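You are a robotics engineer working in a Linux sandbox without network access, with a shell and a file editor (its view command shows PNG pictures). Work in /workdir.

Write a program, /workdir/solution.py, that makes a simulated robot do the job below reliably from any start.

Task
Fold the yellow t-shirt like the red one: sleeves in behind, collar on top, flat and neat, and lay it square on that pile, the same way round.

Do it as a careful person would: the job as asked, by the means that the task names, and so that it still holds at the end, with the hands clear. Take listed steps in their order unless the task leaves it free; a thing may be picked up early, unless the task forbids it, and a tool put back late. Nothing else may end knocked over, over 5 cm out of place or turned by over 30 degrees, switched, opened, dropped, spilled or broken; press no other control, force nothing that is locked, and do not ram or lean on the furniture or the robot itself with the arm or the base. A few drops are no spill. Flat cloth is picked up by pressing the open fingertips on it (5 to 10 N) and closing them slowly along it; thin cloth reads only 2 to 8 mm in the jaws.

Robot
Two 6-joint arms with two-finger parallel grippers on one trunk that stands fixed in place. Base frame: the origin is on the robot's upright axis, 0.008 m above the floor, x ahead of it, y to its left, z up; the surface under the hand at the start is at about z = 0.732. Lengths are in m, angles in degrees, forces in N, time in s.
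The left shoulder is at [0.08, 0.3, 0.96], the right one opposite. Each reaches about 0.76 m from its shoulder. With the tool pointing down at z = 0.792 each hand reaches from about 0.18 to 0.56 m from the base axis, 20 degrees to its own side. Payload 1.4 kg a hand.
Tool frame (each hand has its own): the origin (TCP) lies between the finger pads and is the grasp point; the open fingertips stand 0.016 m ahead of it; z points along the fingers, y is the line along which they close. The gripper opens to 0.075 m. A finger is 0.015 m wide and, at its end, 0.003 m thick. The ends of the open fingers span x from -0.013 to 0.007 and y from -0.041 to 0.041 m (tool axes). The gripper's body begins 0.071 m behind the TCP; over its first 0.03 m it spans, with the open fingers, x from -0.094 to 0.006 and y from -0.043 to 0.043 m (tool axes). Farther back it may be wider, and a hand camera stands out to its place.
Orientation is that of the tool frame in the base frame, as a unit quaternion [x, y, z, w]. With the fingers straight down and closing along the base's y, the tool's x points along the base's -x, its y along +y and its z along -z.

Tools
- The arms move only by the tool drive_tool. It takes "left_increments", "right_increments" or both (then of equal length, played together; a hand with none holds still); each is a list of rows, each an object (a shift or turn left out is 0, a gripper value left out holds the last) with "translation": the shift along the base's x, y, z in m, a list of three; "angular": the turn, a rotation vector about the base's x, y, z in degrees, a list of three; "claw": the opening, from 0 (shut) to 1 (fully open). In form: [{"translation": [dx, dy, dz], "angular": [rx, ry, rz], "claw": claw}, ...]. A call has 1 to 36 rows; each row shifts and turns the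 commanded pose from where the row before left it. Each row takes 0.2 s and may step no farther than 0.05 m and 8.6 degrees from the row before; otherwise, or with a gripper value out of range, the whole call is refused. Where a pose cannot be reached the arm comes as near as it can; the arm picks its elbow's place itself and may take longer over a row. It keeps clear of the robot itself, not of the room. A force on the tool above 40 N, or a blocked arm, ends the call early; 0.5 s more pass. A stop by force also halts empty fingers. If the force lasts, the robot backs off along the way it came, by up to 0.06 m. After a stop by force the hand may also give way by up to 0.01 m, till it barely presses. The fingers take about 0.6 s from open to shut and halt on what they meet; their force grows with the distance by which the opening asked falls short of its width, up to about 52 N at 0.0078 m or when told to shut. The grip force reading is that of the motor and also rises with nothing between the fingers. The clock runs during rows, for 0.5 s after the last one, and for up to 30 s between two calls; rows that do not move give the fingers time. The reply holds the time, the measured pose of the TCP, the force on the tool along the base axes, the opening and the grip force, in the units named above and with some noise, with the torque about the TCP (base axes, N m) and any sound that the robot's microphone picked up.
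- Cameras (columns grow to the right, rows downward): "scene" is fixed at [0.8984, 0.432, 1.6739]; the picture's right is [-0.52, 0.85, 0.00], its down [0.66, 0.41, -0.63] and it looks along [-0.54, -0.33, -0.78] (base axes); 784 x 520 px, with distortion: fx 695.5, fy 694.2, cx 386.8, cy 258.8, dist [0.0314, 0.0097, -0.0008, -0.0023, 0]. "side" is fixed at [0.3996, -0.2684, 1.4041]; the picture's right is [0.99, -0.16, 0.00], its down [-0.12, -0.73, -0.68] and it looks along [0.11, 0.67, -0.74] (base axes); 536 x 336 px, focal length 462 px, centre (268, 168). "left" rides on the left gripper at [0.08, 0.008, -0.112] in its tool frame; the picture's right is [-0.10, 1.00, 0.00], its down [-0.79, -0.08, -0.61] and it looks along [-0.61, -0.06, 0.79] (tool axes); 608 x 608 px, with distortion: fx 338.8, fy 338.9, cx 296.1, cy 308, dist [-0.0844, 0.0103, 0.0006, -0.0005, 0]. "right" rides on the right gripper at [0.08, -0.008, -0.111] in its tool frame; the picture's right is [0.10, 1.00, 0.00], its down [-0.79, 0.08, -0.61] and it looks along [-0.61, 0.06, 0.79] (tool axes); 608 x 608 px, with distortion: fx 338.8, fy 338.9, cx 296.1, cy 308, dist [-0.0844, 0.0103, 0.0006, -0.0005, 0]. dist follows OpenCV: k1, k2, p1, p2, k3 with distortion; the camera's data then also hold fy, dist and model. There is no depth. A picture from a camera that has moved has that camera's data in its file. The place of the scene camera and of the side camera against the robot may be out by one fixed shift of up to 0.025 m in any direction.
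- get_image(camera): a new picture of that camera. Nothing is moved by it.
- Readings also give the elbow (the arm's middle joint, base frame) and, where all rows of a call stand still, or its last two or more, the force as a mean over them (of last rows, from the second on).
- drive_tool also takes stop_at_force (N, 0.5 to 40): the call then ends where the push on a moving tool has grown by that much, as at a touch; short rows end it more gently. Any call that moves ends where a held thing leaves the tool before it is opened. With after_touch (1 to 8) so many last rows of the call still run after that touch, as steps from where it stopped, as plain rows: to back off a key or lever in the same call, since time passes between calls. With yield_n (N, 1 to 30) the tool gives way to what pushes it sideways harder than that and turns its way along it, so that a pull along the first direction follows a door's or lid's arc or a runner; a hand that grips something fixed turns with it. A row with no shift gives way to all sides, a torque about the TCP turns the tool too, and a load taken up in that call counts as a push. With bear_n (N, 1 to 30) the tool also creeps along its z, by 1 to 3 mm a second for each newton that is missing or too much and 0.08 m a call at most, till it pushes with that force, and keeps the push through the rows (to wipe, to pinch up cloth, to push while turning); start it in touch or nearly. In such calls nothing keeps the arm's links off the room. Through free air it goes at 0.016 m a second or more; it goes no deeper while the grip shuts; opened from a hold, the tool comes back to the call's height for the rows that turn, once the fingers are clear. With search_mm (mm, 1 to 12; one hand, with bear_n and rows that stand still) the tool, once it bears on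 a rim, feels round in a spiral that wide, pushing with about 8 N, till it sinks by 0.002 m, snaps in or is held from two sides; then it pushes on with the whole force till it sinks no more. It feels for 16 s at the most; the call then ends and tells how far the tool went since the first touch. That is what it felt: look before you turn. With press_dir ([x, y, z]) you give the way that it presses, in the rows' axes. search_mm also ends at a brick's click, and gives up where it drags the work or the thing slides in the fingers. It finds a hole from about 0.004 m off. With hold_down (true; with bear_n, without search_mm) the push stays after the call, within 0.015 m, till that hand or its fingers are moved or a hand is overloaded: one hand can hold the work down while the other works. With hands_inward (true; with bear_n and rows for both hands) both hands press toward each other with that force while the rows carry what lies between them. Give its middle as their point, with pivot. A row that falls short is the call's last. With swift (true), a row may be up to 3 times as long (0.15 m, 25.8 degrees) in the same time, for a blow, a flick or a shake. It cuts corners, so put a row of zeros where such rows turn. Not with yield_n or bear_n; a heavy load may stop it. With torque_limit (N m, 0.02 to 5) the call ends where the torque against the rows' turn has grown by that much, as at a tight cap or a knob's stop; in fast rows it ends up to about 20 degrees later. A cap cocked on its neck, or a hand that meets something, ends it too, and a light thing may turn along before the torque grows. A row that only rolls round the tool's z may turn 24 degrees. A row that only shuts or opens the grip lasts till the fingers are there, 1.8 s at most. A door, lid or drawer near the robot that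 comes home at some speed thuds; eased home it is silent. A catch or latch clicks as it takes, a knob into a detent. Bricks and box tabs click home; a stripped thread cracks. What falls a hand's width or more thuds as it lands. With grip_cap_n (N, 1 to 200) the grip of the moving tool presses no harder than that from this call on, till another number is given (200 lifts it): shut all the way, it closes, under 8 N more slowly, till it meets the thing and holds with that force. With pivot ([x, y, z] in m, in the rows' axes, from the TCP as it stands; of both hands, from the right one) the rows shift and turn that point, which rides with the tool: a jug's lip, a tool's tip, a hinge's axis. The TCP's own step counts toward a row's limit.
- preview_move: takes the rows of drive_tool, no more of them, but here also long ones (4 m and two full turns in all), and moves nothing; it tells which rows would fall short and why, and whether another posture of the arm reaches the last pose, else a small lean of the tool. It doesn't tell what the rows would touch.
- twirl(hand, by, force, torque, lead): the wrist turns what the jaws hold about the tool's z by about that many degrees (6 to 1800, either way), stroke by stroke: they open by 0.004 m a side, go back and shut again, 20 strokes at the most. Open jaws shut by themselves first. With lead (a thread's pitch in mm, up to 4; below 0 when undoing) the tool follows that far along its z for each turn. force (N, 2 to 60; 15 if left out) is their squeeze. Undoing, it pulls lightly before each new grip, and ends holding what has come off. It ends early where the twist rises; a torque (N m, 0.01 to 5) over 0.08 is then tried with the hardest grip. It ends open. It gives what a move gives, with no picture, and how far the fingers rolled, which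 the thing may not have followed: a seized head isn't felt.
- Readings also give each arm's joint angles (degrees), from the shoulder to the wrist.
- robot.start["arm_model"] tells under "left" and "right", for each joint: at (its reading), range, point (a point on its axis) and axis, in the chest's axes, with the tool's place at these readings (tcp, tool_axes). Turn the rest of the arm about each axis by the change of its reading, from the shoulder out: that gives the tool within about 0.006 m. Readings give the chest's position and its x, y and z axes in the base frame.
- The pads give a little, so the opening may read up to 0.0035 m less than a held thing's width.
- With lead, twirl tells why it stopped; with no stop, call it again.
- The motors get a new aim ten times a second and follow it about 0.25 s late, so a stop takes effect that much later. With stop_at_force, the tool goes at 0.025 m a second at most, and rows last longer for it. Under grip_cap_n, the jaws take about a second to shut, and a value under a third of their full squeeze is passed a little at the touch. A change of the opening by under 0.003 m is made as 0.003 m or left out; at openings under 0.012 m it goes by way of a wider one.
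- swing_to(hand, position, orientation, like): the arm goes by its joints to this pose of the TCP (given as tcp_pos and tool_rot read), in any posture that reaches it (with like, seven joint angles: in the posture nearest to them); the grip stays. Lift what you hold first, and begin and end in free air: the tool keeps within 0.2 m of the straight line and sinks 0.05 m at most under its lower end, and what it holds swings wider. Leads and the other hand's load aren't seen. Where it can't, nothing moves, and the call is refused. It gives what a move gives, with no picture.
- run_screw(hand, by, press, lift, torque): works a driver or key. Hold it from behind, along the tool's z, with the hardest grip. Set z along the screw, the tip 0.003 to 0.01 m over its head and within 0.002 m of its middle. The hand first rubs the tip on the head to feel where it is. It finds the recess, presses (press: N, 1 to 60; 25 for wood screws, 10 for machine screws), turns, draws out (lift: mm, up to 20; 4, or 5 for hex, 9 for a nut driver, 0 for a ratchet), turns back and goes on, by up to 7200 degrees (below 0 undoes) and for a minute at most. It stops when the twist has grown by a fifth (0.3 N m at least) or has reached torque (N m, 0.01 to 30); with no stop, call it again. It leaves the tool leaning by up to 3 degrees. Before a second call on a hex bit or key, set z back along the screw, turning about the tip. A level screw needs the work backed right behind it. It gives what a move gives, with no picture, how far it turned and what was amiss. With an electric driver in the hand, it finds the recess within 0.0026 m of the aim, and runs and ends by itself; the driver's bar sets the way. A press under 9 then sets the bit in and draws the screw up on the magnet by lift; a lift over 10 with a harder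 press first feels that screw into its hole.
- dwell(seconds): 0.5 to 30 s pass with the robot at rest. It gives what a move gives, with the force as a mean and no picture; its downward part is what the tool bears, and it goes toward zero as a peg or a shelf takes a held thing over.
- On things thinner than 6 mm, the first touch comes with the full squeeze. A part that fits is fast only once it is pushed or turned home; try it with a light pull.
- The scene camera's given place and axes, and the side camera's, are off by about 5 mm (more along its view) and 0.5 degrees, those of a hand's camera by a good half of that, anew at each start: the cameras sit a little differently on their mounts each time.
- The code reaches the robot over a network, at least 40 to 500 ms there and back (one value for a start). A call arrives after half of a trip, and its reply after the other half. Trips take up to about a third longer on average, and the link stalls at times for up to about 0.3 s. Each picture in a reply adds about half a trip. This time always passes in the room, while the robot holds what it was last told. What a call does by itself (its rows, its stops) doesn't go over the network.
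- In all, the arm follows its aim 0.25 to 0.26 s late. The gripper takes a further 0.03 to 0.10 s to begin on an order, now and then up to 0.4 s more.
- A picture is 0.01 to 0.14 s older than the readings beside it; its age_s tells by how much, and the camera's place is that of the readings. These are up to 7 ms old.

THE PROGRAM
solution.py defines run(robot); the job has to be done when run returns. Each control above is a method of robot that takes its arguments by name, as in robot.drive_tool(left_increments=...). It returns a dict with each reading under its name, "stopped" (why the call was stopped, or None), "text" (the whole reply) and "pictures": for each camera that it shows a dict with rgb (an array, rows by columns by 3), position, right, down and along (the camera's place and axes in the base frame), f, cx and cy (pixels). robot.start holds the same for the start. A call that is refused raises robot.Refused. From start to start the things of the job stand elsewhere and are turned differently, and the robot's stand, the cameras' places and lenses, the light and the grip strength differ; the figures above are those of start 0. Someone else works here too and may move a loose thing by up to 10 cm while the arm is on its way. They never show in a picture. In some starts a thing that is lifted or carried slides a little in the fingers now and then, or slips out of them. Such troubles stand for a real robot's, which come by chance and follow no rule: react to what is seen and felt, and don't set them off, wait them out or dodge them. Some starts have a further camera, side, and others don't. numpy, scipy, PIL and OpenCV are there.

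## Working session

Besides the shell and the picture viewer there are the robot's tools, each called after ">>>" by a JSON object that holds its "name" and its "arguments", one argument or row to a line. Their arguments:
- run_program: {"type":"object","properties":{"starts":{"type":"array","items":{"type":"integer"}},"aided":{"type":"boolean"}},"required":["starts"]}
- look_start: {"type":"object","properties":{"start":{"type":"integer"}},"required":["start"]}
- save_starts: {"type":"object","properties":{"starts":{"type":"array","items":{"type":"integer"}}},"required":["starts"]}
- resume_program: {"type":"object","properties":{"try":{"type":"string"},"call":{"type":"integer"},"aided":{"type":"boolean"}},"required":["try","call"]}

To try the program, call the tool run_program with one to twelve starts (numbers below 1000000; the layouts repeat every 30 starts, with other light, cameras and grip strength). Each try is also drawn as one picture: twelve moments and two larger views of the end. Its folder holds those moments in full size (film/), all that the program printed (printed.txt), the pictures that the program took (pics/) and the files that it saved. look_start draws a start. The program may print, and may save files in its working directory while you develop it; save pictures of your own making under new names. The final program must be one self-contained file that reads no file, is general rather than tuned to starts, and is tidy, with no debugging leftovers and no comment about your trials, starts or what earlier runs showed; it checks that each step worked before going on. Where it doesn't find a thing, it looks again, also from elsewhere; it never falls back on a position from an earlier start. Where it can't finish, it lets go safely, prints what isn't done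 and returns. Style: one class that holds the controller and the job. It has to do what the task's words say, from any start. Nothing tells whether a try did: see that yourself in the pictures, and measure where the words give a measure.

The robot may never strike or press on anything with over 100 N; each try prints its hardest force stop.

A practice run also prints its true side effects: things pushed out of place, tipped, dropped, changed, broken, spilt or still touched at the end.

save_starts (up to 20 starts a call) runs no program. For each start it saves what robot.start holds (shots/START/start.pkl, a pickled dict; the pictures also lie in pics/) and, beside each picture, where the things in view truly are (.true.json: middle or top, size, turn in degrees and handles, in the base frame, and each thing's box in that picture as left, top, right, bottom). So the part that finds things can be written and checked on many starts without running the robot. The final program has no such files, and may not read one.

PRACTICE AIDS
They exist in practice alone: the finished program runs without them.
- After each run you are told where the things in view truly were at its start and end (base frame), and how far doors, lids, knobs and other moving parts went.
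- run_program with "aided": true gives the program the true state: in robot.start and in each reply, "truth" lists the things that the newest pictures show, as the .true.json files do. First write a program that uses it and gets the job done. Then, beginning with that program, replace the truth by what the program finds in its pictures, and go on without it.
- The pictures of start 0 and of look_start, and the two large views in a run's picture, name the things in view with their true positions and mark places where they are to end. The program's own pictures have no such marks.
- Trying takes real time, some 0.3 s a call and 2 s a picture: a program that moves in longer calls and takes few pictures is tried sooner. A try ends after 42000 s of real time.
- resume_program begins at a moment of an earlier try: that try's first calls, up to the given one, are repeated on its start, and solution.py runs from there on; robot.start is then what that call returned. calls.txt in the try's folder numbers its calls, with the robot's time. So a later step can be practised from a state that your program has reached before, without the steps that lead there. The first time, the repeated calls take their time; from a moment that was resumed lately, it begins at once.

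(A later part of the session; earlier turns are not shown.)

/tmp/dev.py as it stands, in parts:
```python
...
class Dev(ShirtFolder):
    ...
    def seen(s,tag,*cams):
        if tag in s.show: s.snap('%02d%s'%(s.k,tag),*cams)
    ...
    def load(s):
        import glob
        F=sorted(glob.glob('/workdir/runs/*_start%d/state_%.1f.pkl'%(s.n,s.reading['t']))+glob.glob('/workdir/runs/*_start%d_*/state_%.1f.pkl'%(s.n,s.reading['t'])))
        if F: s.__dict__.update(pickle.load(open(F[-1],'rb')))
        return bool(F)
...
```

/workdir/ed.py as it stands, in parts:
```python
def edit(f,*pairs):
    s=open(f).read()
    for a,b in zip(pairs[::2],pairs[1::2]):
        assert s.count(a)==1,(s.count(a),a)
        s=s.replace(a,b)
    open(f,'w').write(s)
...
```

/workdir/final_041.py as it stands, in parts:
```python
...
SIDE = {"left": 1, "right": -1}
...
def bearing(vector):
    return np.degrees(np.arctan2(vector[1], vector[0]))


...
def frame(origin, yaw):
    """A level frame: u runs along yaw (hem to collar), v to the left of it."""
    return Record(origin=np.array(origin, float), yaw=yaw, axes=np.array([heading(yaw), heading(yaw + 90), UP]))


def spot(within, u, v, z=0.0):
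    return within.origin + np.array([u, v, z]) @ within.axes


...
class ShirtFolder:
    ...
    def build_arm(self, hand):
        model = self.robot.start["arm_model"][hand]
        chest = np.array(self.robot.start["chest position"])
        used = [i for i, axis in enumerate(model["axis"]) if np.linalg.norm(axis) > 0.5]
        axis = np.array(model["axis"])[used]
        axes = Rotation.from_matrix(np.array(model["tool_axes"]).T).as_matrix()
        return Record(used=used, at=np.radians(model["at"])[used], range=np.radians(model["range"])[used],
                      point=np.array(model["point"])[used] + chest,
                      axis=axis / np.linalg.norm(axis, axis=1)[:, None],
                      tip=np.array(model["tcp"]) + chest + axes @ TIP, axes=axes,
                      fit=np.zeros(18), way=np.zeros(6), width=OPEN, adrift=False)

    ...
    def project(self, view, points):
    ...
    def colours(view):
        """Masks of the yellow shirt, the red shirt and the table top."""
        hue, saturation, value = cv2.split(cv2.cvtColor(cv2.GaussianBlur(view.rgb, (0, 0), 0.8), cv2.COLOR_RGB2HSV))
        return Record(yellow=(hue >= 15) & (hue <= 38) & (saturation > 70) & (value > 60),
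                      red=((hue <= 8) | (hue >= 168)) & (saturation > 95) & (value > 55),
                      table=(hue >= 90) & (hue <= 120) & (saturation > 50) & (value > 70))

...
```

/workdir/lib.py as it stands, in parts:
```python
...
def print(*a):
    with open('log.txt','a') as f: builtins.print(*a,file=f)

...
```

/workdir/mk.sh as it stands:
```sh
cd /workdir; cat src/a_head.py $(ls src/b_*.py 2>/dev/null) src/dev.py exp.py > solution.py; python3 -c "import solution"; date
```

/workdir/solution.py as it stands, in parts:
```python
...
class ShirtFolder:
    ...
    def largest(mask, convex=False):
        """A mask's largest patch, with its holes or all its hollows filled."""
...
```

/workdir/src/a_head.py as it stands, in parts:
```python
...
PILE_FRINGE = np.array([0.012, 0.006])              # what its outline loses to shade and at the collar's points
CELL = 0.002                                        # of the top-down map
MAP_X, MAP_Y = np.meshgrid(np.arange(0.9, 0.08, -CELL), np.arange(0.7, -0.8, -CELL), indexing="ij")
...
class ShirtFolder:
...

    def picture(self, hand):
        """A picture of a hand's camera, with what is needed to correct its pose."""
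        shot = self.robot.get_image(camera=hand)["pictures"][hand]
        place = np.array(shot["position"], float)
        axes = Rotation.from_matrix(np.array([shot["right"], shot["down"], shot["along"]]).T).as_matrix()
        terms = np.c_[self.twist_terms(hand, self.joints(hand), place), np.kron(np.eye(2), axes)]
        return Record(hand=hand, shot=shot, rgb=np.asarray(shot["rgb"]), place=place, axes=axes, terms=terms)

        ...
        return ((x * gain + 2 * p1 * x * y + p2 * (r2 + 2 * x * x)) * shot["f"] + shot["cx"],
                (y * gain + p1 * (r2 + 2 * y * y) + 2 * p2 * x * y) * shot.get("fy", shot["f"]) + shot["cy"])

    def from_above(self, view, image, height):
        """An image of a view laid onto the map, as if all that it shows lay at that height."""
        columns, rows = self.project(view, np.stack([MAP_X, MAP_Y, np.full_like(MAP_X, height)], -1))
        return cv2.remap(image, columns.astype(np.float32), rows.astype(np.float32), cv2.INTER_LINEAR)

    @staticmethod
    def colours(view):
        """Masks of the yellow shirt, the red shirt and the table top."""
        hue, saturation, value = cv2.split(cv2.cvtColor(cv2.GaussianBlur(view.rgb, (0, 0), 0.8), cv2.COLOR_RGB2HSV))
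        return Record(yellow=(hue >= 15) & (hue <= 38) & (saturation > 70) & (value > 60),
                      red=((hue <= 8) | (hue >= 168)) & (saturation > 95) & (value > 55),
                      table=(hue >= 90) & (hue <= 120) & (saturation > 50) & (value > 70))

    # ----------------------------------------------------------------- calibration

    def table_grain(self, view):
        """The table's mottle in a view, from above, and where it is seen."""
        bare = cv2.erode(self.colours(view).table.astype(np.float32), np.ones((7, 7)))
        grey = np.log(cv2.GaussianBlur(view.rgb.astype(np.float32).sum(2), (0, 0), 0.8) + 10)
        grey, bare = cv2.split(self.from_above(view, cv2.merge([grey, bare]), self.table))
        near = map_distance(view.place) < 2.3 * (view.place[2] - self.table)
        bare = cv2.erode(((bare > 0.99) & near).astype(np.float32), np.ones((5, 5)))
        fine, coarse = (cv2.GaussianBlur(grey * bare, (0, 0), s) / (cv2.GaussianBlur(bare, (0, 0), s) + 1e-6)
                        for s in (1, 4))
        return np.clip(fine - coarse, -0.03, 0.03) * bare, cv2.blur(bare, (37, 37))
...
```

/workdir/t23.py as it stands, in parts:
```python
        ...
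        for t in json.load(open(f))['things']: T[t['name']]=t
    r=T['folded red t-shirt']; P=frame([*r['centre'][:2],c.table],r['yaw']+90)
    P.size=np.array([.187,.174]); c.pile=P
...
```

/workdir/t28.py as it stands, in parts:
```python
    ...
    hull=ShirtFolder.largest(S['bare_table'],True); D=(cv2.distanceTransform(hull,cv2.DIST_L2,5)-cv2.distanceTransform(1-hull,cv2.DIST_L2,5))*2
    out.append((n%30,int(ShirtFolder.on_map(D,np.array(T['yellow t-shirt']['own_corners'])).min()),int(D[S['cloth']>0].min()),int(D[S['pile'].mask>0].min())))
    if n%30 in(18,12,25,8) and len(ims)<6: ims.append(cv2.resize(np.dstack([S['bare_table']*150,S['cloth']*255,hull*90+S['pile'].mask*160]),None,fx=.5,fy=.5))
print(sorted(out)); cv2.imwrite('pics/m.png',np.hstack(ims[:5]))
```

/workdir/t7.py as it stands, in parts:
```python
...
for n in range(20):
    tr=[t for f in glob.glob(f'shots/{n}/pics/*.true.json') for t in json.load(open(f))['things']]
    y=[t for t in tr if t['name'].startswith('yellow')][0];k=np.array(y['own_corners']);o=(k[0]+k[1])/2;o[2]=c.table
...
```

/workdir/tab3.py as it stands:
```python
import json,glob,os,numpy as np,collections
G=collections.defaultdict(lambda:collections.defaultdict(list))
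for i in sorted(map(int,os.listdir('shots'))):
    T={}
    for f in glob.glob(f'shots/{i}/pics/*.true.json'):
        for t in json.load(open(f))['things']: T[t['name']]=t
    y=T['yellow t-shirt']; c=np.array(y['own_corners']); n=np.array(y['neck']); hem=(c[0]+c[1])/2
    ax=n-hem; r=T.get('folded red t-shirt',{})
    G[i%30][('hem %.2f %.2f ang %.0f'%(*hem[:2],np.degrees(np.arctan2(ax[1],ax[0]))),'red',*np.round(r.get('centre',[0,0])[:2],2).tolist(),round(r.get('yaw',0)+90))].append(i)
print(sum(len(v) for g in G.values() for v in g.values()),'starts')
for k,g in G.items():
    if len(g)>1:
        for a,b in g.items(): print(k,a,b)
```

>>> {"name": "save_starts", "arguments": {
  "starts": [50,51,52,53,54,56,57,58,59,60,61,62,63,64,65,66,67,68,69,70]
}}

```text
shots/50: start.pkl, pics/000_scene.true.json, pics/000_right.true.json, pics/000_left.true.json, pics/000_side.true.json
shots/51: start.pkl, pics/000_scene.true.json, pics/000_right.true.json, pics/000_left.true.json, pics/000_side.true.json
shots/52: start.pkl, pics/000_scene.true.json, pics/000_right.true.json, pics/000_left.true.json, pics/000_side.true.json
shots/53: start.pkl, pics/000_scene.true.json, pics/000_right.true.json, pics/000_left.true.json, pics/000_side.true.json
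shots/54: start.pkl, pics/000_scene.true.json, pics/000_right.true.json, pics/000_left.true.json, pics/000_side.true.json
shots/56: start.pkl, pics/000_scene.true.json, pics/000_right.true.json, pics/000_left.true.json, pics/000_side.true.json
shots/57: start.pkl, pics/000_scene.true.json, pics/000_right.true.json, pics/000_left.true.json, pics/000_side.true.json
shots/58: start.pkl, pics/000_scene.true.json, pics/000_right.true.json, pics/000_left.true.json, pics/000_side.true.json
shots/59: start.pkl, pics/000_scene.true.json, pics/000_right.true.json, pics/000_left.true.json, pics/000_side.true.json
shots/60: start.pkl, pics/000_scene.true.json, pics/000_right.true.json, pics/000_left.true.json, pics/000_side.true.json
shots/61: start.pkl, pics/000_scene.true.json, pics/000_right.true.json, pics/000_left.true.json, pics/000_side.true.json
shots/62: start.pkl, pics/000_scene.true.json, pics/000_right.true.json, pics/000_left.true.json, pics/000_side.true.json
shots/63: start.pkl, pics/000_scene.true.json, pics/000_right.true.json, pics/000_left.true.json, pics/000_side.true.json
shots/64: start.pkl, pics/000_scene.true.json, pics/000_right.true.json, pics/000_left.true.json, pics/000_side.true.json
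shots/65: start.pkl, pics/000_scene.true.json, pics/000_right.true.json, pics/000_left.true.json, pics/000_side.true.json
shots/66: start.pkl, pics/000_scene.true.json, pics/000_right.true.json, pics/000_left.true.json, pics/000_side.true.json
shots/67: start.pkl, pics/000_scene.true.json, pics/000_right.true.json, pics/000_left.true.json, pics/000_side.true.json
shots/68: start.pkl, pics/000_scene.true.json, pics/000_right.true.json, pics/000_left.true.json, pics/000_side.true.json
shots/69: start.pkl, pics/000_scene.true.json, pics/000_right.true.json, pics/000_left.true.json, pics/000_side.true.json
shots/70: start.pkl, pics/000_scene.true.json, pics/000_right.true.json, pics/000_left.true.json, pics/000_side.true.json
```

>>> {"name": "save_starts", "arguments": {
  "starts": [71,72,73,74,75,76,77,78,79,80,81,82,83,84,86,87,88,89,90,91]
}}

```text
shots/71: start.pkl, pics/000_scene.true.json, pics/000_right.true.json, pics/000_left.true.json, pics/000_side.true.json
shots/72: start.pkl, pics/000_scene.true.json, pics/000_right.true.json, pics/000_left.true.json, pics/000_side.true.json
shots/73: start.pkl, pics/000_scene.true.json, pics/000_right.true.json, pics/000_left.true.json, pics/000_side.true.json
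shots/74: start.pkl, pics/000_scene.true.json, pics/000_right.true.json, pics/000_left.true.json, pics/000_side.true.json
shots/75: start.pkl, pics/000_scene.true.json, pics/000_right.true.json, pics/000_left.true.json, pics/000_side.true.json
shots/76: start.pkl, pics/000_scene.true.json, pics/000_right.true.json, pics/000_left.true.json, pics/000_side.true.json
shots/77: start.pkl, pics/000_scene.true.json, pics/000_right.true.json, pics/000_left.true.json, pics/000_side.true.json
shots/78: start.pkl, pics/000_scene.true.json, pics/000_right.true.json, pics/000_left.true.json, pics/000_side.true.json
shots/79: start.pkl, pics/000_scene.true.json, pics/000_right.true.json, pics/000_left.true.json, pics/000_side.true.json
shots/80: start.pkl, pics/000_scene.true.json, pics/000_right.true.json, pics/000_left.true.json, pics/000_side.true.json
shots/81: start.pkl, pics/000_scene.true.json, pics/000_right.true.json, pics/000_left.true.json, pics/000_side.true.json
shots/82: start.pkl, pics/000_scene.true.json, pics/000_right.true.json, pics/000_left.true.json, pics/000_side.true.json
shots/83: start.pkl, pics/000_scene.true.json, pics/000_right.true.json, pics/000_left.true.json, pics/000_side.true.json
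shots/84: start.pkl, pics/000_scene.true.json, pics/000_right.true.json, pics/000_left.true.json, pics/000_side.true.json
shots/86: start.pkl, pics/000_scene.true.json, pics/000_right.true.json, pics/000_left.true.json, pics/000_side.true.json
shots/87: start.pkl, pics/000_scene.true.json, pics/000_right.true.json, pics/000_left.true.json, pics/000_side.true.json
shots/88: start.pkl, pics/000_scene.true.json, pics/000_right.true.json, pics/000_left.true.json, pics/000_side.true.json
shots/89: start.pkl, pics/000_scene.true.json, pics/000_right.true.json, pics/000_left.true.json, pics/000_side.true.json
shots/90: start.pkl, pics/000_scene.true.json, pics/000_right.true.json, pics/000_left.true.json, pics/000_side.true.json
shots/91: start.pkl, pics/000_scene.true.json, pics/000_right.true.json, pics/000_left.true.json, pics/000_side.true.json
```

>>> {"name": "save_starts", "arguments": {
  "starts": [92,93,94,95,96,97,98,99,100,101,102,103,104,105,106,107,108,109,110,111]
}}

```text
shots/92: start.pkl, pics/000_scene.true.json, pics/000_right.true.json, pics/000_left.true.json, pics/000_side.true.json
shots/93: start.pkl, pics/000_scene.true.json, pics/000_right.true.json, pics/000_left.true.json, pics/000_side.true.json
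shots/94: start.pkl, pics/000_scene.true.json, pics/000_right.true.json, pics/000_left.true.json, pics/000_side.true.json
shots/95: start.pkl, pics/000_scene.true.json, pics/000_right.true.json, pics/000_left.true.json, pics/000_side.true.json
shots/96: start.pkl, pics/000_scene.true.json, pics/000_right.true.json, pics/000_left.true.json, pics/000_side.true.json
shots/97: start.pkl, pics/000_scene.true.json, pics/000_right.true.json, pics/000_left.true.json, pics/000_side.true.json
shots/98: start.pkl, pics/000_scene.true.json, pics/000_right.true.json, pics/000_left.true.json, pics/000_side.true.json
shots/99: start.pkl, pics/000_scene.true.json, pics/000_right.true.json, pics/000_left.true.json, pics/000_side.true.json
shots/100: start.pkl, pics/000_scene.true.json, pics/000_right.true.json, pics/000_left.true.json, pics/000_side.true.json
shots/101: start.pkl, pics/000_scene.true.json, pics/000_right.true.json, pics/000_left.true.json, pics/000_side.true.json
shots/102: start.pkl, pics/000_scene.true.json, pics/000_right.true.json, pics/000_left.true.json, pics/000_side.true.json
shots/103: start.pkl, pics/000_scene.true.json, pics/000_right.true.json, pics/000_left.true.json, pics/000_side.true.json
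shots/104: start.pkl, pics/000_scene.true.json, pics/000_right.true.json, pics/000_left.true.json, pics/000_side.true.json
shots/105: start.pkl, pics/000_scene.true.json, pics/000_right.true.json, pics/000_left.true.json, pics/000_side.true.json
shots/106: start.pkl, pics/000_scene.true.json, pics/000_right.true.json, pics/000_left.true.json, pics/000_side.true.json
shots/107: start.pkl, pics/000_scene.true.json, pics/000_right.true.json, pics/000_left.true.json, pics/000_side.true.json
shots/108: start.pkl, pics/000_scene.true.json, pics/000_right.true.json, pics/000_left.true.json, pics/000_side.true.json
shots/109: start.pkl, pics/000_scene.true.json, pics/000_right.true.json, pics/000_left.true.json, pics/000_side.true.json
shots/110: start.pkl, pics/000_scene.true.json, pics/000_right.true.json, pics/000_left.true.json, pics/000_side.true.json
shots/111: start.pkl, pics/000_scene.true.json, pics/000_right.true.json, pics/000_left.true.json, pics/000_side.true.json
```

>>> {"name": "save_starts", "arguments": {
  "starts": [112,113,114,116,117,118,119,120,121,122,123,124,125,126,127,128,129,130,131,132]
}}

```text
shots/112: start.pkl, pics/000_scene.true.json, pics/000_right.true.json, pics/000_left.true.json, pics/000_side.true.json
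shots/113: start.pkl, pics/000_scene.true.json, pics/000_right.true.json, pics/000_left.true.json, pics/000_side.true.json
shots/114: start.pkl, pics/000_scene.true.json, pics/000_right.true.json, pics/000_left.true.json, pics/000_side.true.json
shots/116: start.pkl, pics/000_scene.true.json, pics/000_right.true.json, pics/000_left.true.json, pics/000_side.true.json
shots/117: start.pkl, pics/000_scene.true.json, pics/000_right.true.json, pics/000_left.true.json, pics/000_side.true.json
shots/118: start.pkl, pics/000_scene.true.json, pics/000_right.true.json, pics/000_left.true.json, pics/000_side.true.json
shots/119: start.pkl, pics/000_scene.true.json, pics/000_right.true.json, pics/000_left.true.json, pics/000_side.true.json
shots/120: start.pkl, pics/000_scene.true.json, pics/000_right.true.json, pics/000_left.true.json, pics/000_side.true.json
shots/121: start.pkl, pics/000_scene.true.json, pics/000_right.true.json, pics/000_left.true.json, pics/000_side.true.json
shots/122: start.pkl, pics/000_scene.true.json, pics/000_right.true.json, pics/000_left.true.json, pics/000_side.true.json
shots/123: start.pkl, pics/000_scene.true.json, pics/000_right.true.json, pics/000_left.true.json, pics/000_side.true.json
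shots/124: start.pkl, pics/000_scene.true.json, pics/000_right.true.json, pics/000_left.true.json, pics/000_side.true.json
shots/125: start.pkl, pics/000_scene.true.json, pics/000_right.true.json, pics/000_left.true.json, pics/000_side.true.json
shots/126: start.pkl, pics/000_scene.true.json, pics/000_right.true.json, pics/000_left.true.json, pics/000_side.true.json
shots/127: start.pkl, pics/000_scene.true.json, pics/000_right.true.json, pics/000_left.true.json, pics/000_side.true.json
shots/128: start.pkl, pics/000_scene.true.json, pics/000_right.true.json, pics/000_left.true.json, pics/000_side.true.json
shots/129: start.pkl, pics/000_scene.true.json, pics/000_right.true.json, pics/000_left.true.json, pics/000_side.true.json
shots/130: start.pkl, pics/000_scene.true.json, pics/000_right.true.json, pics/000_left.true.json, pics/000_side.true.json
shots/131: start.pkl, pics/000_scene.true.json, pics/000_right.true.json, pics/000_left.true.json, pics/000_side.true.json
shots/132: start.pkl, pics/000_scene.true.json, pics/000_right.true.json, pics/000_left.true.json, pics/000_side.true.json
```

>>> {"name": "save_starts", "arguments": {
  "starts": [133,134,135,136,137,138,139,140,141,142,143,144,146,147,148,149,170,171,174,176]
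}}

```text
shots/133: start.pkl, pics/000_scene.true.json, pics/000_right.true.json, pics/000_left.true.json, pics/000_side.true.json
shots/134: start.pkl, pics/000_scene.true.json, pics/000_right.true.json, pics/000_left.true.json, pics/000_side.true.json
shots/135: start.pkl, pics/000_scene.true.json, pics/000_right.true.json, pics/000_left.true.json, pics/000_side.true.json
shots/136: start.pkl, pics/000_scene.true.json, pics/000_right.true.json, pics/000_left.true.json, pics/000_side.true.json
shots/137: start.pkl, pics/000_scene.true.json, pics/000_right.true.json, pics/000_left.true.json, pics/000_side.true.json
shots/138: start.pkl, pics/000_scene.true.json, pics/000_right.true.json, pics/000_left.true.json, pics/000_side.true.json
shots/139: start.pkl, pics/000_scene.true.json, pics/000_right.true.json, pics/000_left.true.json, pics/000_side.true.json
shots/140: start.pkl, pics/000_scene.true.json, pics/000_right.true.json, pics/000_left.true.json, pics/000_side.true.json
shots/141: start.pkl, pics/000_scene.true.json, pics/000_right.true.json, pics/000_left.true.json, pics/000_side.true.json
shots/142: start.pkl, pics/000_scene.true.json, pics/000_right.true.json, pics/000_left.true.json, pics/000_side.true.json
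shots/143: start.pkl, pics/000_scene.true.json, pics/000_right.true.json, pics/000_left.true.json, pics/000_side.true.json
shots/144: start.pkl, pics/000_scene.true.json, pics/000_right.true.json, pics/000_left.true.json, pics/000_side.true.json
shots/146: start.pkl, pics/000_scene.true.json, pics/000_right.true.json, pics/000_left.true.json, pics/000_side.true.json
shots/147: start.pkl, pics/000_scene.true.json, pics/000_right.true.json, pics/000_left.true.json, pics/000_side.true.json
shots/148: start.pkl, pics/000_scene.true.json, pics/000_right.true.json, pics/000_left.true.json, pics/000_side.true.json
shots/149: start.pkl, pics/000_scene.true.json, pics/000_right.true.json, pics/000_left.true.json, pics/000_side.true.json
shots/170: start.pkl, pics/000_scene.true.json, pics/000_right.true.json, pics/000_left.true.json, pics/000_side.true.json
shots/171: start.pkl, pics/000_scene.true.json, pics/000_right.true.json, pics/000_left.true.json, pics/000_side.true.json
shots/174: start.pkl, pics/000_scene.true.json, pics/000_right.true.json, pics/000_left.true.json, pics/000_side.true.json
shots/176: start.pkl, pics/000_scene.true.json, pics/000_right.true.json, pics/000_left.true.json, pics/000_side.true.json
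```

```bash
cd /workdir && python3 tab3.py; df -h /workdir | tail -1
```

```text
232 starts
15 ('hem 0.31 -0.00 ang 6', 'red', 0.35, -0.41, -25) [15, 45, 105, 135, 2025, 2055]
15 ('hem 0.31 -0.00 ang 6', 'red', 0.36, -0.41, -25) [75]
17 ('hem 0.26 0.10 ang -9', 'red', 0.42, -0.32, 15) [17, 47, 77, 137, 2027, 2057]
17 ('hem 0.26 0.10 ang -9', 'red', 0.42, -0.31, 15) [107]
22 ('hem 0.30 0.00 ang 9', 'red', 0.54, -0.35, -12) [22, 52, 82, 142, 2002, 2032]
22 ('hem 0.30 0.00 ang 9', 'red', 0, 0, 90) [112]
25 ('hem 0.46 0.11 ang -36', 'red', 0.28, -0.27, -44) [25, 205, 355, 505, 565, 595, 625, 655, 2005]
25 ('hem 0.23 0.00 ang 9', 'red', 0.37, -0.39, 1) [55, 85, 115, 145, 175, 235, 265, 295, 325, 385, 415, 445, 475, 535, 685, 2035]
27 ('hem 0.23 0.07 ang 15', 'red', 0.54, -0.27, 22) [27, 57, 87, 117, 2007, 2037]
27 ('hem 0.23 0.07 ang 15', 'red', 0.53, -0.27, 22) [147]
/dev/vda        252G   14G   68G  17% /
```

```bash
cd /workdir && cat > t29.py <<'E'
import glob,cv2,numpy as np,os,json,pickle
from final_041 import *
c=ShirtFolder.__new__(ShirtFolder); c.camera_pose=lambda v:(v.place,v.axes)
R=[]
for n in sorted(map(int,os.listdir('shots'))):
    T={}
    for f in glob.glob(f'shots/{n}/pics/*.true.json'):
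        for t in json.load(open(f))['things']: T[t['name']]=t
    y=T['yellow t-shirt']; k=np.array(y['own_corners']); hem=(k[0]+k[1])/2; S=frame(hem,bearing(np.array(y['neck'])-hem))
    g=lambda F,U,V:np.array([spot(F,u,v) for u in U for v in V])
    P={'yellow':g(S,np.arange(.03,.33,.01),np.arange(-.12,.12,.01)),'table':np.r_[g(S,np.arange(.03,.2,.01),[-.2,-.19,.19,.2,.22,.24]),g(S,[.43,.44,.45],np.arange(-.2,.2,.01))]}
    r=T.get('folded red t-shirt')
    if r: P['red']=g(frame(np.array(r['centre'])+[0,0,.01],r['yaw']+90),np.arange(.01,.06,.005),np.arange(-.06,.06,.005))
    for h in SIDE:
        f=f'shots/{n}/pics/000_{h}.png'; j=json.load(open(f[:-3]+'json')); v=Record(shot=j,rgb=cv2.imread(f)[...,::-1].copy(),place=np.array(j['position']),axes=np.array([j['right'],j['down'],j['along']]).T)
        M=c.colours(v); hsv=cv2.cvtColor(cv2.GaussianBlur(v.rgb,(0,0),.8),cv2.COLOR_RGB2HSV)
        for name,p in P.items():
            a,b=[x.round().astype(int) for x in c.project(v,p)]; ok=(a>=0)&(a<v.rgb.shape[1])&(b>=0)&(b<0.4*v.rgb.shape[0])
            if ok.sum()>25: R.append((name,n,h,getattr(M,name)[b[ok],a[ok]].mean(),*np.median((hsv[b[ok],a[ok]].astype(int)+[30,0,0])%[180,256,256]-[30,0,0],0)))
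pickle.dump(R,open('/tmp/R.pkl','wb'))
ims=[]
for name in('yellow','red','table'):
    Q=[r for r in R if r[0]==name]; A=np.array([r[3:] for r in Q]); print(name,len(Q),np.percentile(A,[0,1,5,50,95,99,100],axis=0).T.round(2).tolist())
    W=sorted(Q,key=lambda r:r[3])[:7]; print([(r[1],r[2][0],round(float(r[3]),2),*map(int,r[4:])) for r in W])
    ims.append(np.hstack([cv2.putText(cv2.resize(cv2.imread(f'shots/{r[1]}/pics/000_{r[2]}.png'),(240,240),interpolation=cv2.INTER_AREA),str(r[1]),(80,200),0,.7,(255,255,255),2) for r in W]))
cv2.imwrite('pics/m.png',np.vstack(ims))
E
python3 t29.py
```

```text
yellow 438 [[0.0, 0.91, 0.99, 1.0, 1.0, 1.0, 1.0], [19.0, 20.0, 21.0, 23.0, 25.0, 28.63, 41.0], [96.0, 111.37, 121.92, 139.0, 153.15, 158.63, 162.0], [142.0, 149.0, 164.85, 194.5, 232.0, 251.52, 254.0]]
[(89, 'r', 0.0, 41, 96, 166), (97, 'r', 0.85, 22, 141, 226), (2047, 'r', 0.89, 21, 134, 207), (67, 'r', 0.9, 24, 134, 211), (7, 'r', 0.9, 25, 131, 193), (2032, 'l', 0.91, 24, 135, 195), (37, 'r', 0.92, 25, 133, 186)]
red 102 [[0.81, 0.81, 0.84, 1.0, 1.0, 1.0, 1.0], [-1.0, -1.0, 0.0, 1.5, 3.0, 3.0, 4.0], [115.5, 117.01, 122.0, 136.0, 152.0, 158.0, 163.0], [118.0, 118.06, 133.1, 160.5, 201.85, 208.98, 216.0]]
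[(116, 'r', 0.81, -1, 122, 180), (56, 'r', 0.81, 1, 131, 135), (2036, 'r', 0.81, 1, 133, 144), (86, 'r', 0.82, 2, 147, 118), (26, 'r', 0.83, 2, 140, 150), (146, 'r', 0.83, 2, 136, 157), (42, 'r', 0.87, 1, 150, 139)]
table 377 [[0.45, 0.49, 1.0, 1.0, 1.0, 1.0, 1.0], [22.0, 54.02, 102.0, 104.0, 106.0, 106.0, 107.0], [69.0, 74.0, 83.9, 103.0, 119.6, 131.36, 148.0], [98.0, 115.76, 128.0, 165.0, 199.2, 217.32, 235.0]]
[(96, 'l', 0.45, 24, 142, 188), (2046, 'l', 0.45, 22, 144, 214), (66, 'l', 0.45, 22, 148, 143), (126, 'l', 0.47, 22, 143, 162), (2016, 'l', 0.5, 63, 120, 160), (87, 'r', 0.52, 102, 98, 173), (2037, 'r', 0.7, 104, 91, 189)]
```

View /workdir/pics/m.png

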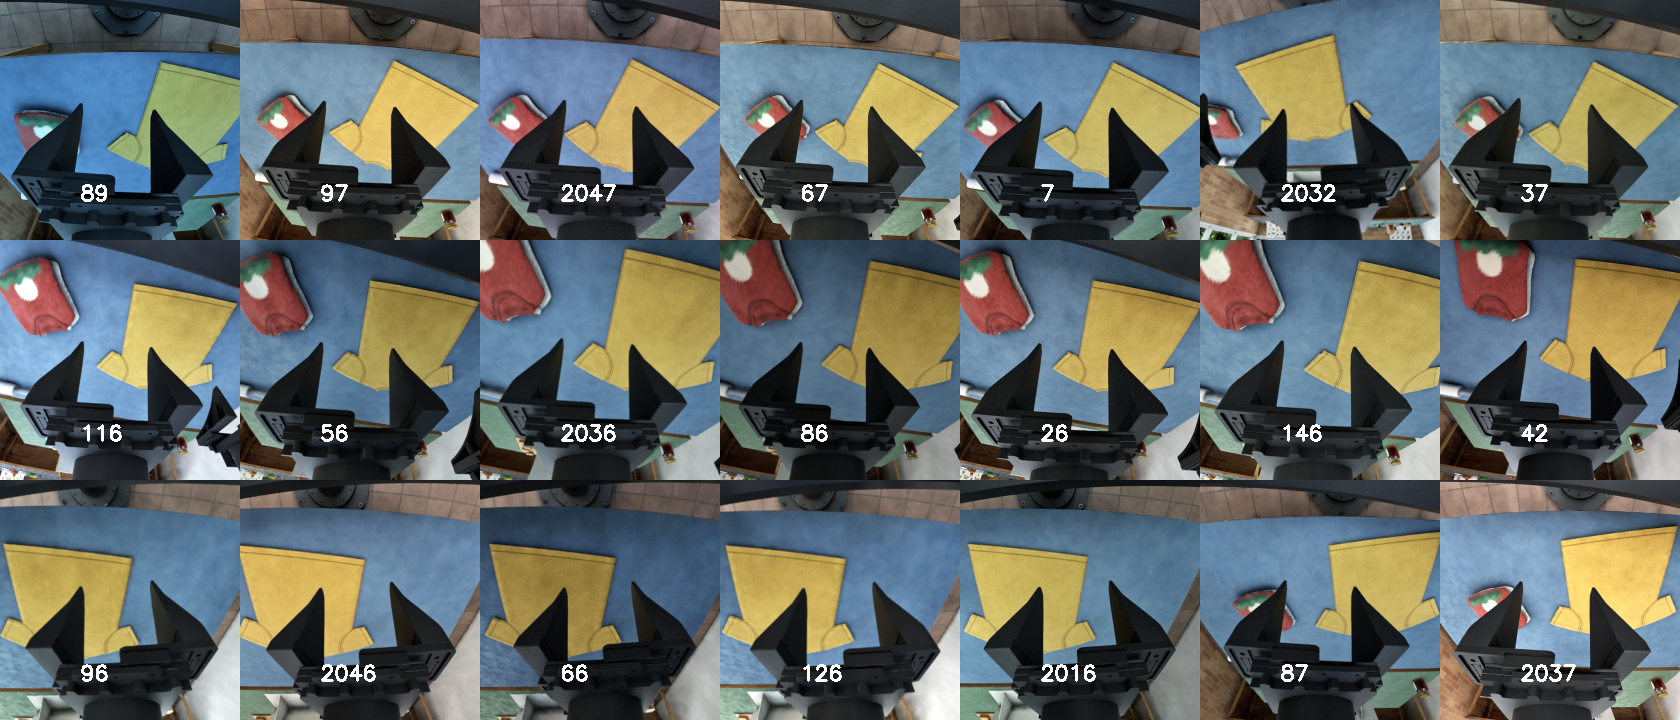

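```bash
cd /workdir && cat > t30.py <<'E'
import glob,cv2,numpy as np,pickle
from multiprocessing import Pool
def f(p):
    im=cv2.resize(cv2.imread(p),(152,152),interpolation=cv2.INTER_AREA); h,s,v=cv2.split(cv2.cvtColor(im,cv2.COLOR_BGR2HSV))
    t=(h>=80)&(h<=130)&(s>35)&(v>70)
    return (t.mean(),*(np.median(im[t],0)[::-1] if t.any() else (0,0,0)))
F=sorted(p for d in glob.glob('runs/03[5789]_*')+glob.glob('runs/04[0189]_*')+glob.glob('shots/*') for p in glob.glob(d+'/pics/*t.png'))
A=np.array(Pool(4).map(f,F,50)); pickle.dump((F,A),open('/tmp/A.pkl','wb'))
B=np.c_[A[:,0],A[:,2],A[:,1]/(A[:,2]+1e-6),A[:,3]/(A[:,2]+1e-6)]
print(len(F)); print(np.percentile(B,[0,.1,1,5,50,95,99,99.9,100],axis=0).T.round(2))
rows=[]
for k,sg in((2,1),(2,-1),(3,1),(3,-1),(1,1),(1,-1),(0,1)):
    I=np.argsort(sg*B[:,k]); seen=[];r=[]
    for i in I:
        d=F[i].split('/')[1]
        if seen.count(d)>=1: continue
        seen.append(d); r.append(cv2.putText(cv2.resize(cv2.imread(F[i]),(170,170),interpolation=cv2.INTER_AREA),d.replace('_start',':')+' '+F[i].split('/')[-1][:5],(4,160),0,.45,(255,255,255),1))
        if len(r)==10: break
    rows.append(np.hstack(r))
cv2.imwrite('pics/m.png',np.vstack(rows))
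E
python3 t30.py
```

```text
4367
[[1.2000e-01 1.4000e-01 2.0000e-01 2.6000e-01 3.7000e-01 5.0000e-01
  5.7000e-01 6.2000e-01 6.5000e-01]
 [6.2000e+01 7.1730e+01 8.5000e+01 9.8000e+01 1.2900e+02 1.6000e+02
  1.7300e+02 1.8863e+02 2.0300e+02]
 [5.9000e-01 6.5000e-01 6.7000e-01 7.0000e-01 7.4000e-01 7.8000e-01
  8.0000e-01 8.5000e-01 8.7000e-01]
 [1.1100e+00 1.1200e+00 1.1500e+00 1.1800e+00 1.2400e+00 1.3100e+00
  1.3400e+00 1.3700e+00 1.4000e+00]]
```

View /workdir/pics/m.png

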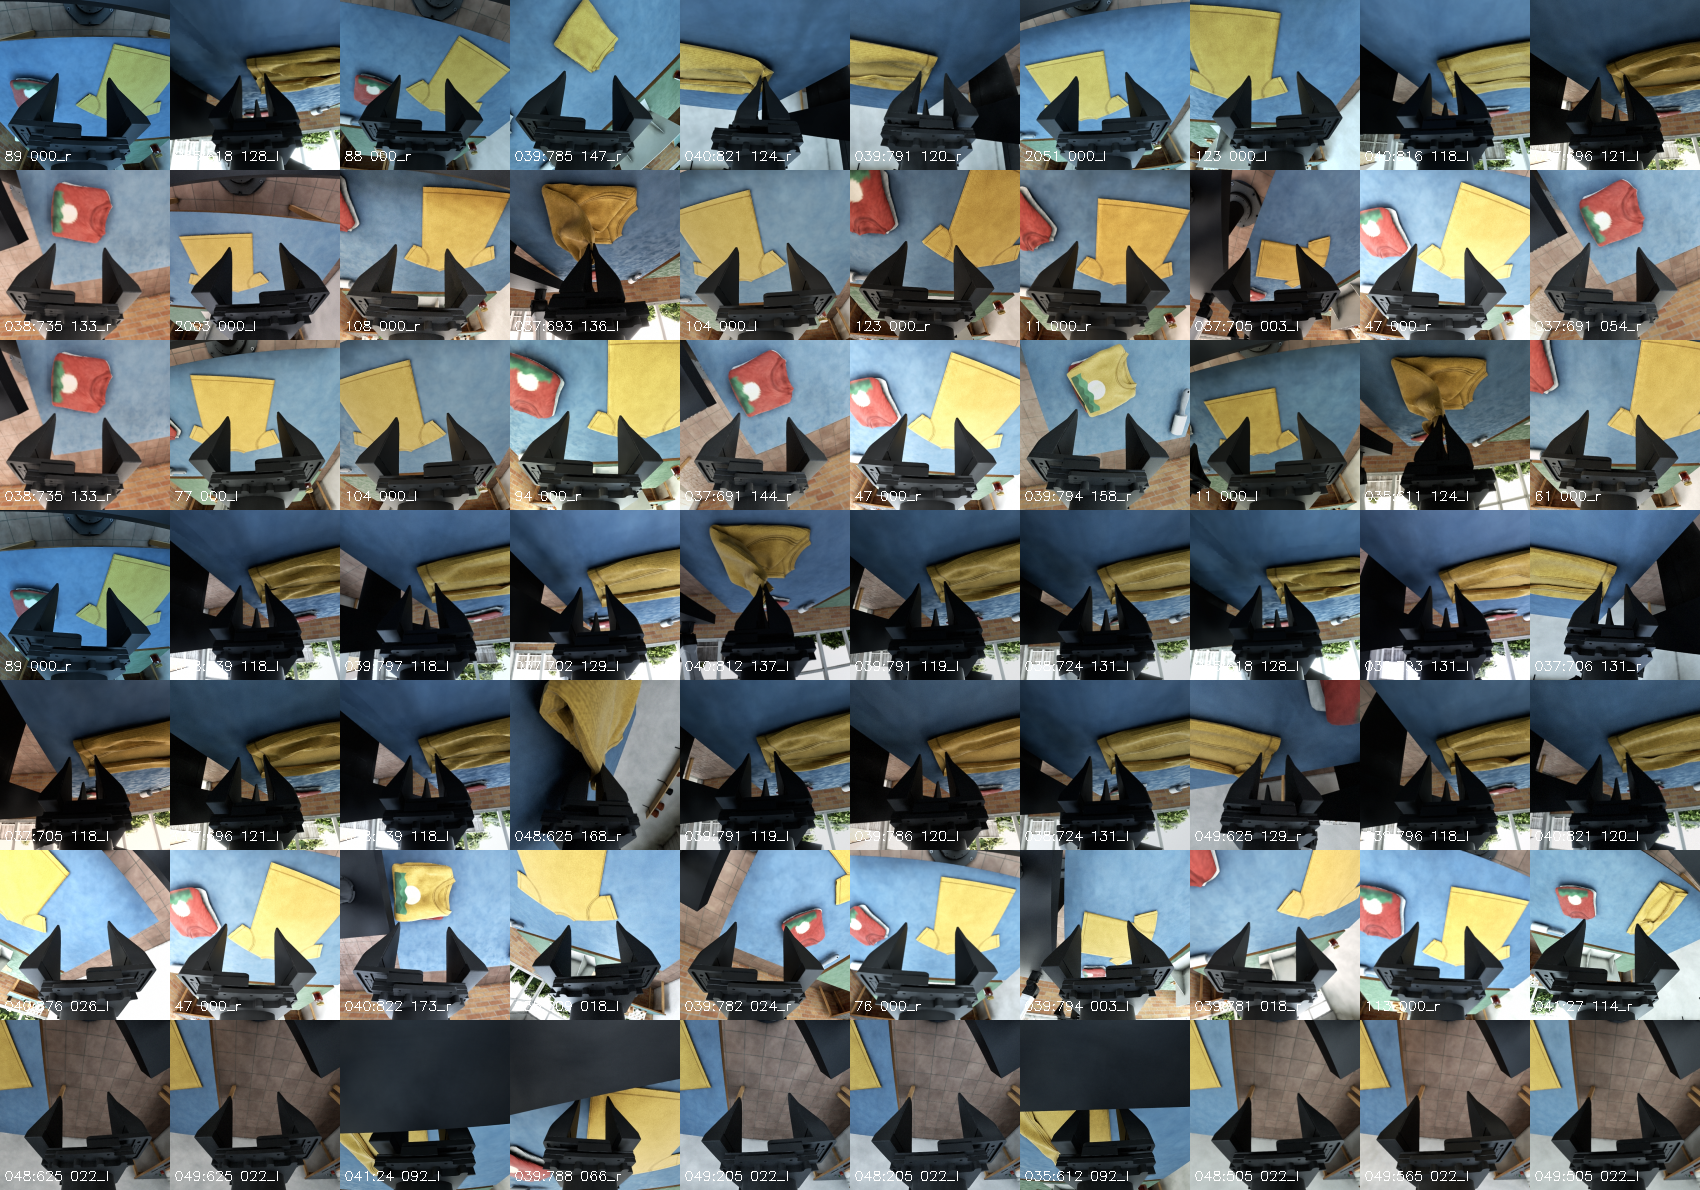

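```bash
cd /workdir && python3 - <<'E'
from ed import *
edit('src/a_head.py','''    def picture(self, hand):''','''    @staticmethod
    def balanced(rgb):
        """A picture without its camera's colour cast, which is judged by the table's blue."""
        sample = cv2.resize(rgb, None, fx=0.25, fy=0.25, interpolation=cv2.INTER_AREA)
        hue, saturation, value = cv2.split(cv2.cvtColor(sample, cv2.COLOR_RGB2HSV))
        bluish = (hue >= 80) & (hue <= 130) & (saturation > 25) & (value > 70)
        if bluish.mean() < 0.05:
            return rgb
        blue = np.median(sample[bluish & (saturation >= 0.7 * np.percentile(saturation[bluish], 80))], 0)
        return np.clip(rgb * (TABLE_BLUE * blue[1] / np.maximum(blue, 1)), 0, 255).astype(np.uint8)

    def picture(self, hand):''',
'''        return Record(hand=hand, shot=shot, rgb=np.asarray(shot["rgb"]), place=place, axes=axes, terms=terms)''',
'''        rgb = self.balanced(np.asarray(shot["rgb"]))
        return Record(hand=hand, shot=shot, rgb=rgb, place=place, axes=axes, terms=terms)''',
'''CELL = 0.002 ''','''TABLE_BLUE = np.array([0.73, 1.0, 1.245])           # red, green and blue of the table top in white light
CELL = 0.002 ''')
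E
sh mk.sh; cat > t31.py <<'E'
import glob,cv2,numpy as np,pickle
from multiprocessing import Pool
from solution import *
cv2.setNumThreads(1); np.set_printoptions(suppress=True,linewidth=200)
S=ShirtFolder
def f(p):
    a=cv2.imread(p)[...,::-1].copy(); b=S.balanced(a); o=[]
    for im in(a,b):
        h,s,v=cv2.split(cv2.cvtColor(cv2.GaussianBlur(im,(0,0),.8),cv2.COLOR_RGB2HSV))
        if im is a:
            hb,sb,vb=cv2.split(cv2.cvtColor(cv2.GaussianBlur(b,(0,0),.8),cv2.COLOR_RGB2HSV))
            y=S.largest((hb>=19)&(hb<=45)&(sb>80)&(vb>80))>0; r=S.colours(Record(rgb=b)).red; r&=S.largest(r)>0
        o+=[np.median(h[y]),np.median(s[y])] if y.sum()>8000 else [np.nan]*2
        o+=[np.median((h[r].astype(int)+30)%180-30),np.median(s[r])] if r.sum()>5000 else [np.nan]*2
    A,B=S.colours(Record(rgb=a)),S.colours(Record(rgb=b))
    return o+[(S.largest(getattr(A,k))!=S.largest(getattr(B,k))).sum() for k in('yellow','red','table')]+list(b.reshape(-1,3)[::7].mean(0)/a.reshape(-1,3)[::7].mean(0))[::2]
F,_=pickle.load(open('/tmp/A.pkl','rb')); F=[p for i,p in enumerate(F) if i%2 or 'shots' in p or i%3==0]
A=np.array(Pool(4).map(f,F,50)); pickle.dump((F,A),open('/tmp/B.pkl','wb'))
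for n,r in zip('yh ys rh rs YH YS RH RS dy dr dt gr gb'.split(),np.nanpercentile(A,[0,.1,1,5,50,95,99,99.9,100],axis=0).T.round(2)): print(n,r)
rows=[]
for k,name in((8,'yellow'),(9,'red'),(10,'table')):
    seen=[];r=[]
    for i in np.argsort(-A[:,k]):
        d=F[i].split('/')[1]
        if d in seen: continue
        seen.append(d); a=cv2.imread(F[i])[...,::-1].copy(); b=S.balanced(a); m,n=[getattr(S.colours(Record(rgb=x)),name) for x in(a,b)]
        b[m>n]=(255,0,255); b[n>m]=(0,255,0)
        r.append(cv2.putText(cv2.resize(b[...,::-1].copy(),(200,200),interpolation=cv2.INTER_AREA),d.replace('_start',':')+' '+F[i].split('/')[-1][:5],(4,160),0,.45,(255,255,255),1))
        if len(r)==9: break
    rows.append(np.hstack(r))
cv2.imwrite('pics/m.png',np.vstack(rows))
E
python3 t31.py
```

```text
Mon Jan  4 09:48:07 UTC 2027
yh [18.   19.   20.   21.   23.   25.   27.   31.07 42.  ]
ys [ 91.    95.87 107.   116.   134.   151.   159.   168.   169.  ]
rh [-1. -1.  0.  0.  1.  3.  3.  3.  4.]
rs [105.   109.08 114.   122.   140.   156.   160.   161.92 167.  ]
YH [19. 20. 21. 21. 23. 26. 27. 30. 34.]
YS [ 85.  91.  99. 111. 134. 152. 159. 167. 171.]
RH [-1.  0.  0.  0.  2.  2.  2.  3.  3.]
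RS [110.   110.   113.   119.   139.   152.1  157.   158.92 160.  ]
dy [    0.       0.       6.      18.     139.     957.75  8054.   14327.   47355.  ]
dr [    0.       0.       0.       0.      51.     599.75  3895.3   8268.21 12498.  ]
dt [    0.       0.       6.65    43.     344.5   3641.25 12967.25 44889.62 69522.  ]
gr [0.84 0.86 0.91 0.93 0.99 1.05 1.1  1.13 1.3 ]
gb [0.86 0.89 0.92 0.94 1.   1.05 1.07 1.1  1.11]
```

View /workdir/pics/m.png

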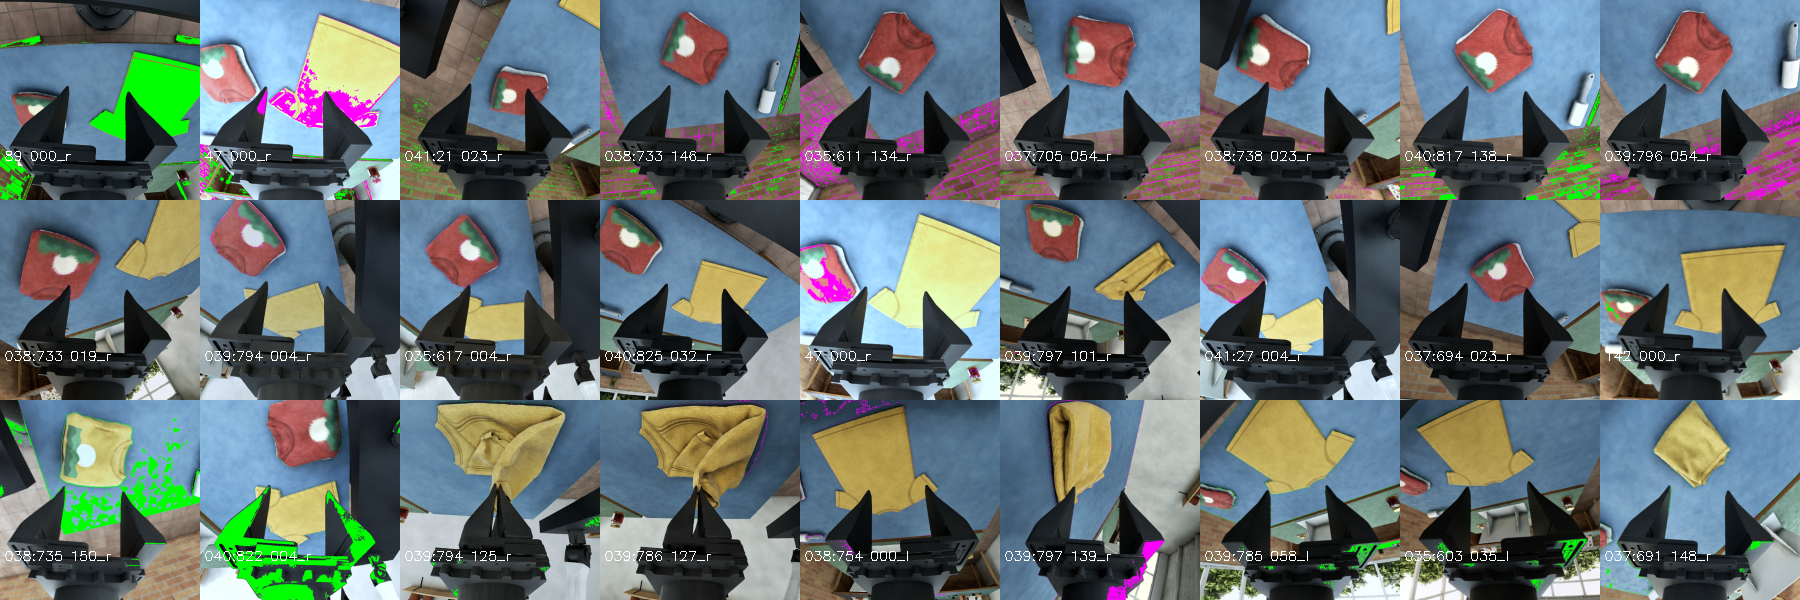

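```bash
cd /workdir && python3 - <<'E'
from ed import *
edit('src/a_head.py','''"""A picture without its camera's colour cast, which is judged by the table's blue."""''','''"""A picture without any cold colour cast, which is judged by the table's blue."""''',
'''        return np.clip(rgb * (TABLE_BLUE * blue[1] / np.maximum(blue, 1)), 0, 255).astype(np.uint8)
''','''        gain = np.clip(TABLE_BLUE * blue[1] / np.maximum(blue, 1), [1, 1, 0.7], [1.5, 1, 1])
        return np.clip(rgb * gain, 0, 255).astype(np.uint8)
''','''np.array([0.73, 1.0, 1.245])           # red, green and blue of the table top in white light''','''np.array([0.71, 1.0, 1.28])            # red, green and blue of the table top, at its coldest''')
E
sh mk.sh; python3 t31.py
```

```text
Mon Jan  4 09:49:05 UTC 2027
yh [19.   19.   20.   21.   23.   25.   27.   31.07 41.  ]
ys [ 91.    95.86 106.   116.   134.   151.   158.   165.07 167.  ]
rh [-1. -1.  0.  0.  1.  3.  3.  3.  4.]
rs [110.   110.08 115.83 122.   140.   156.   160.   161.92 167.  ]
YH [19. 19. 20. 21. 23. 25. 26. 27. 30.]
YS [ 96.    99.93 107.   117.   135.   152.   159.   165.07 167.  ]
RH [0. 0. 0. 0. 1. 3. 3. 3. 4.]
RS [110.   112.   116.83 122.   140.   156.   160.   161.92 167.  ]
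dy [    0.      0.      0.      0.      0.    156.    531.4  3549.6 47209. ]
dr [   0.      0.      0.      0.      0.     59.75  389.35 3418.89 7288.  ]
dt [    0.       0.       0.       0.       0.     773.    3235.2  16066.22 18916.  ]
gr [1.   1.   1.   1.   1.   1.02 1.07 1.1  1.26]
gb [0.88 0.92 0.94 0.97 1.   1.   1.   1.   1.  ]
```

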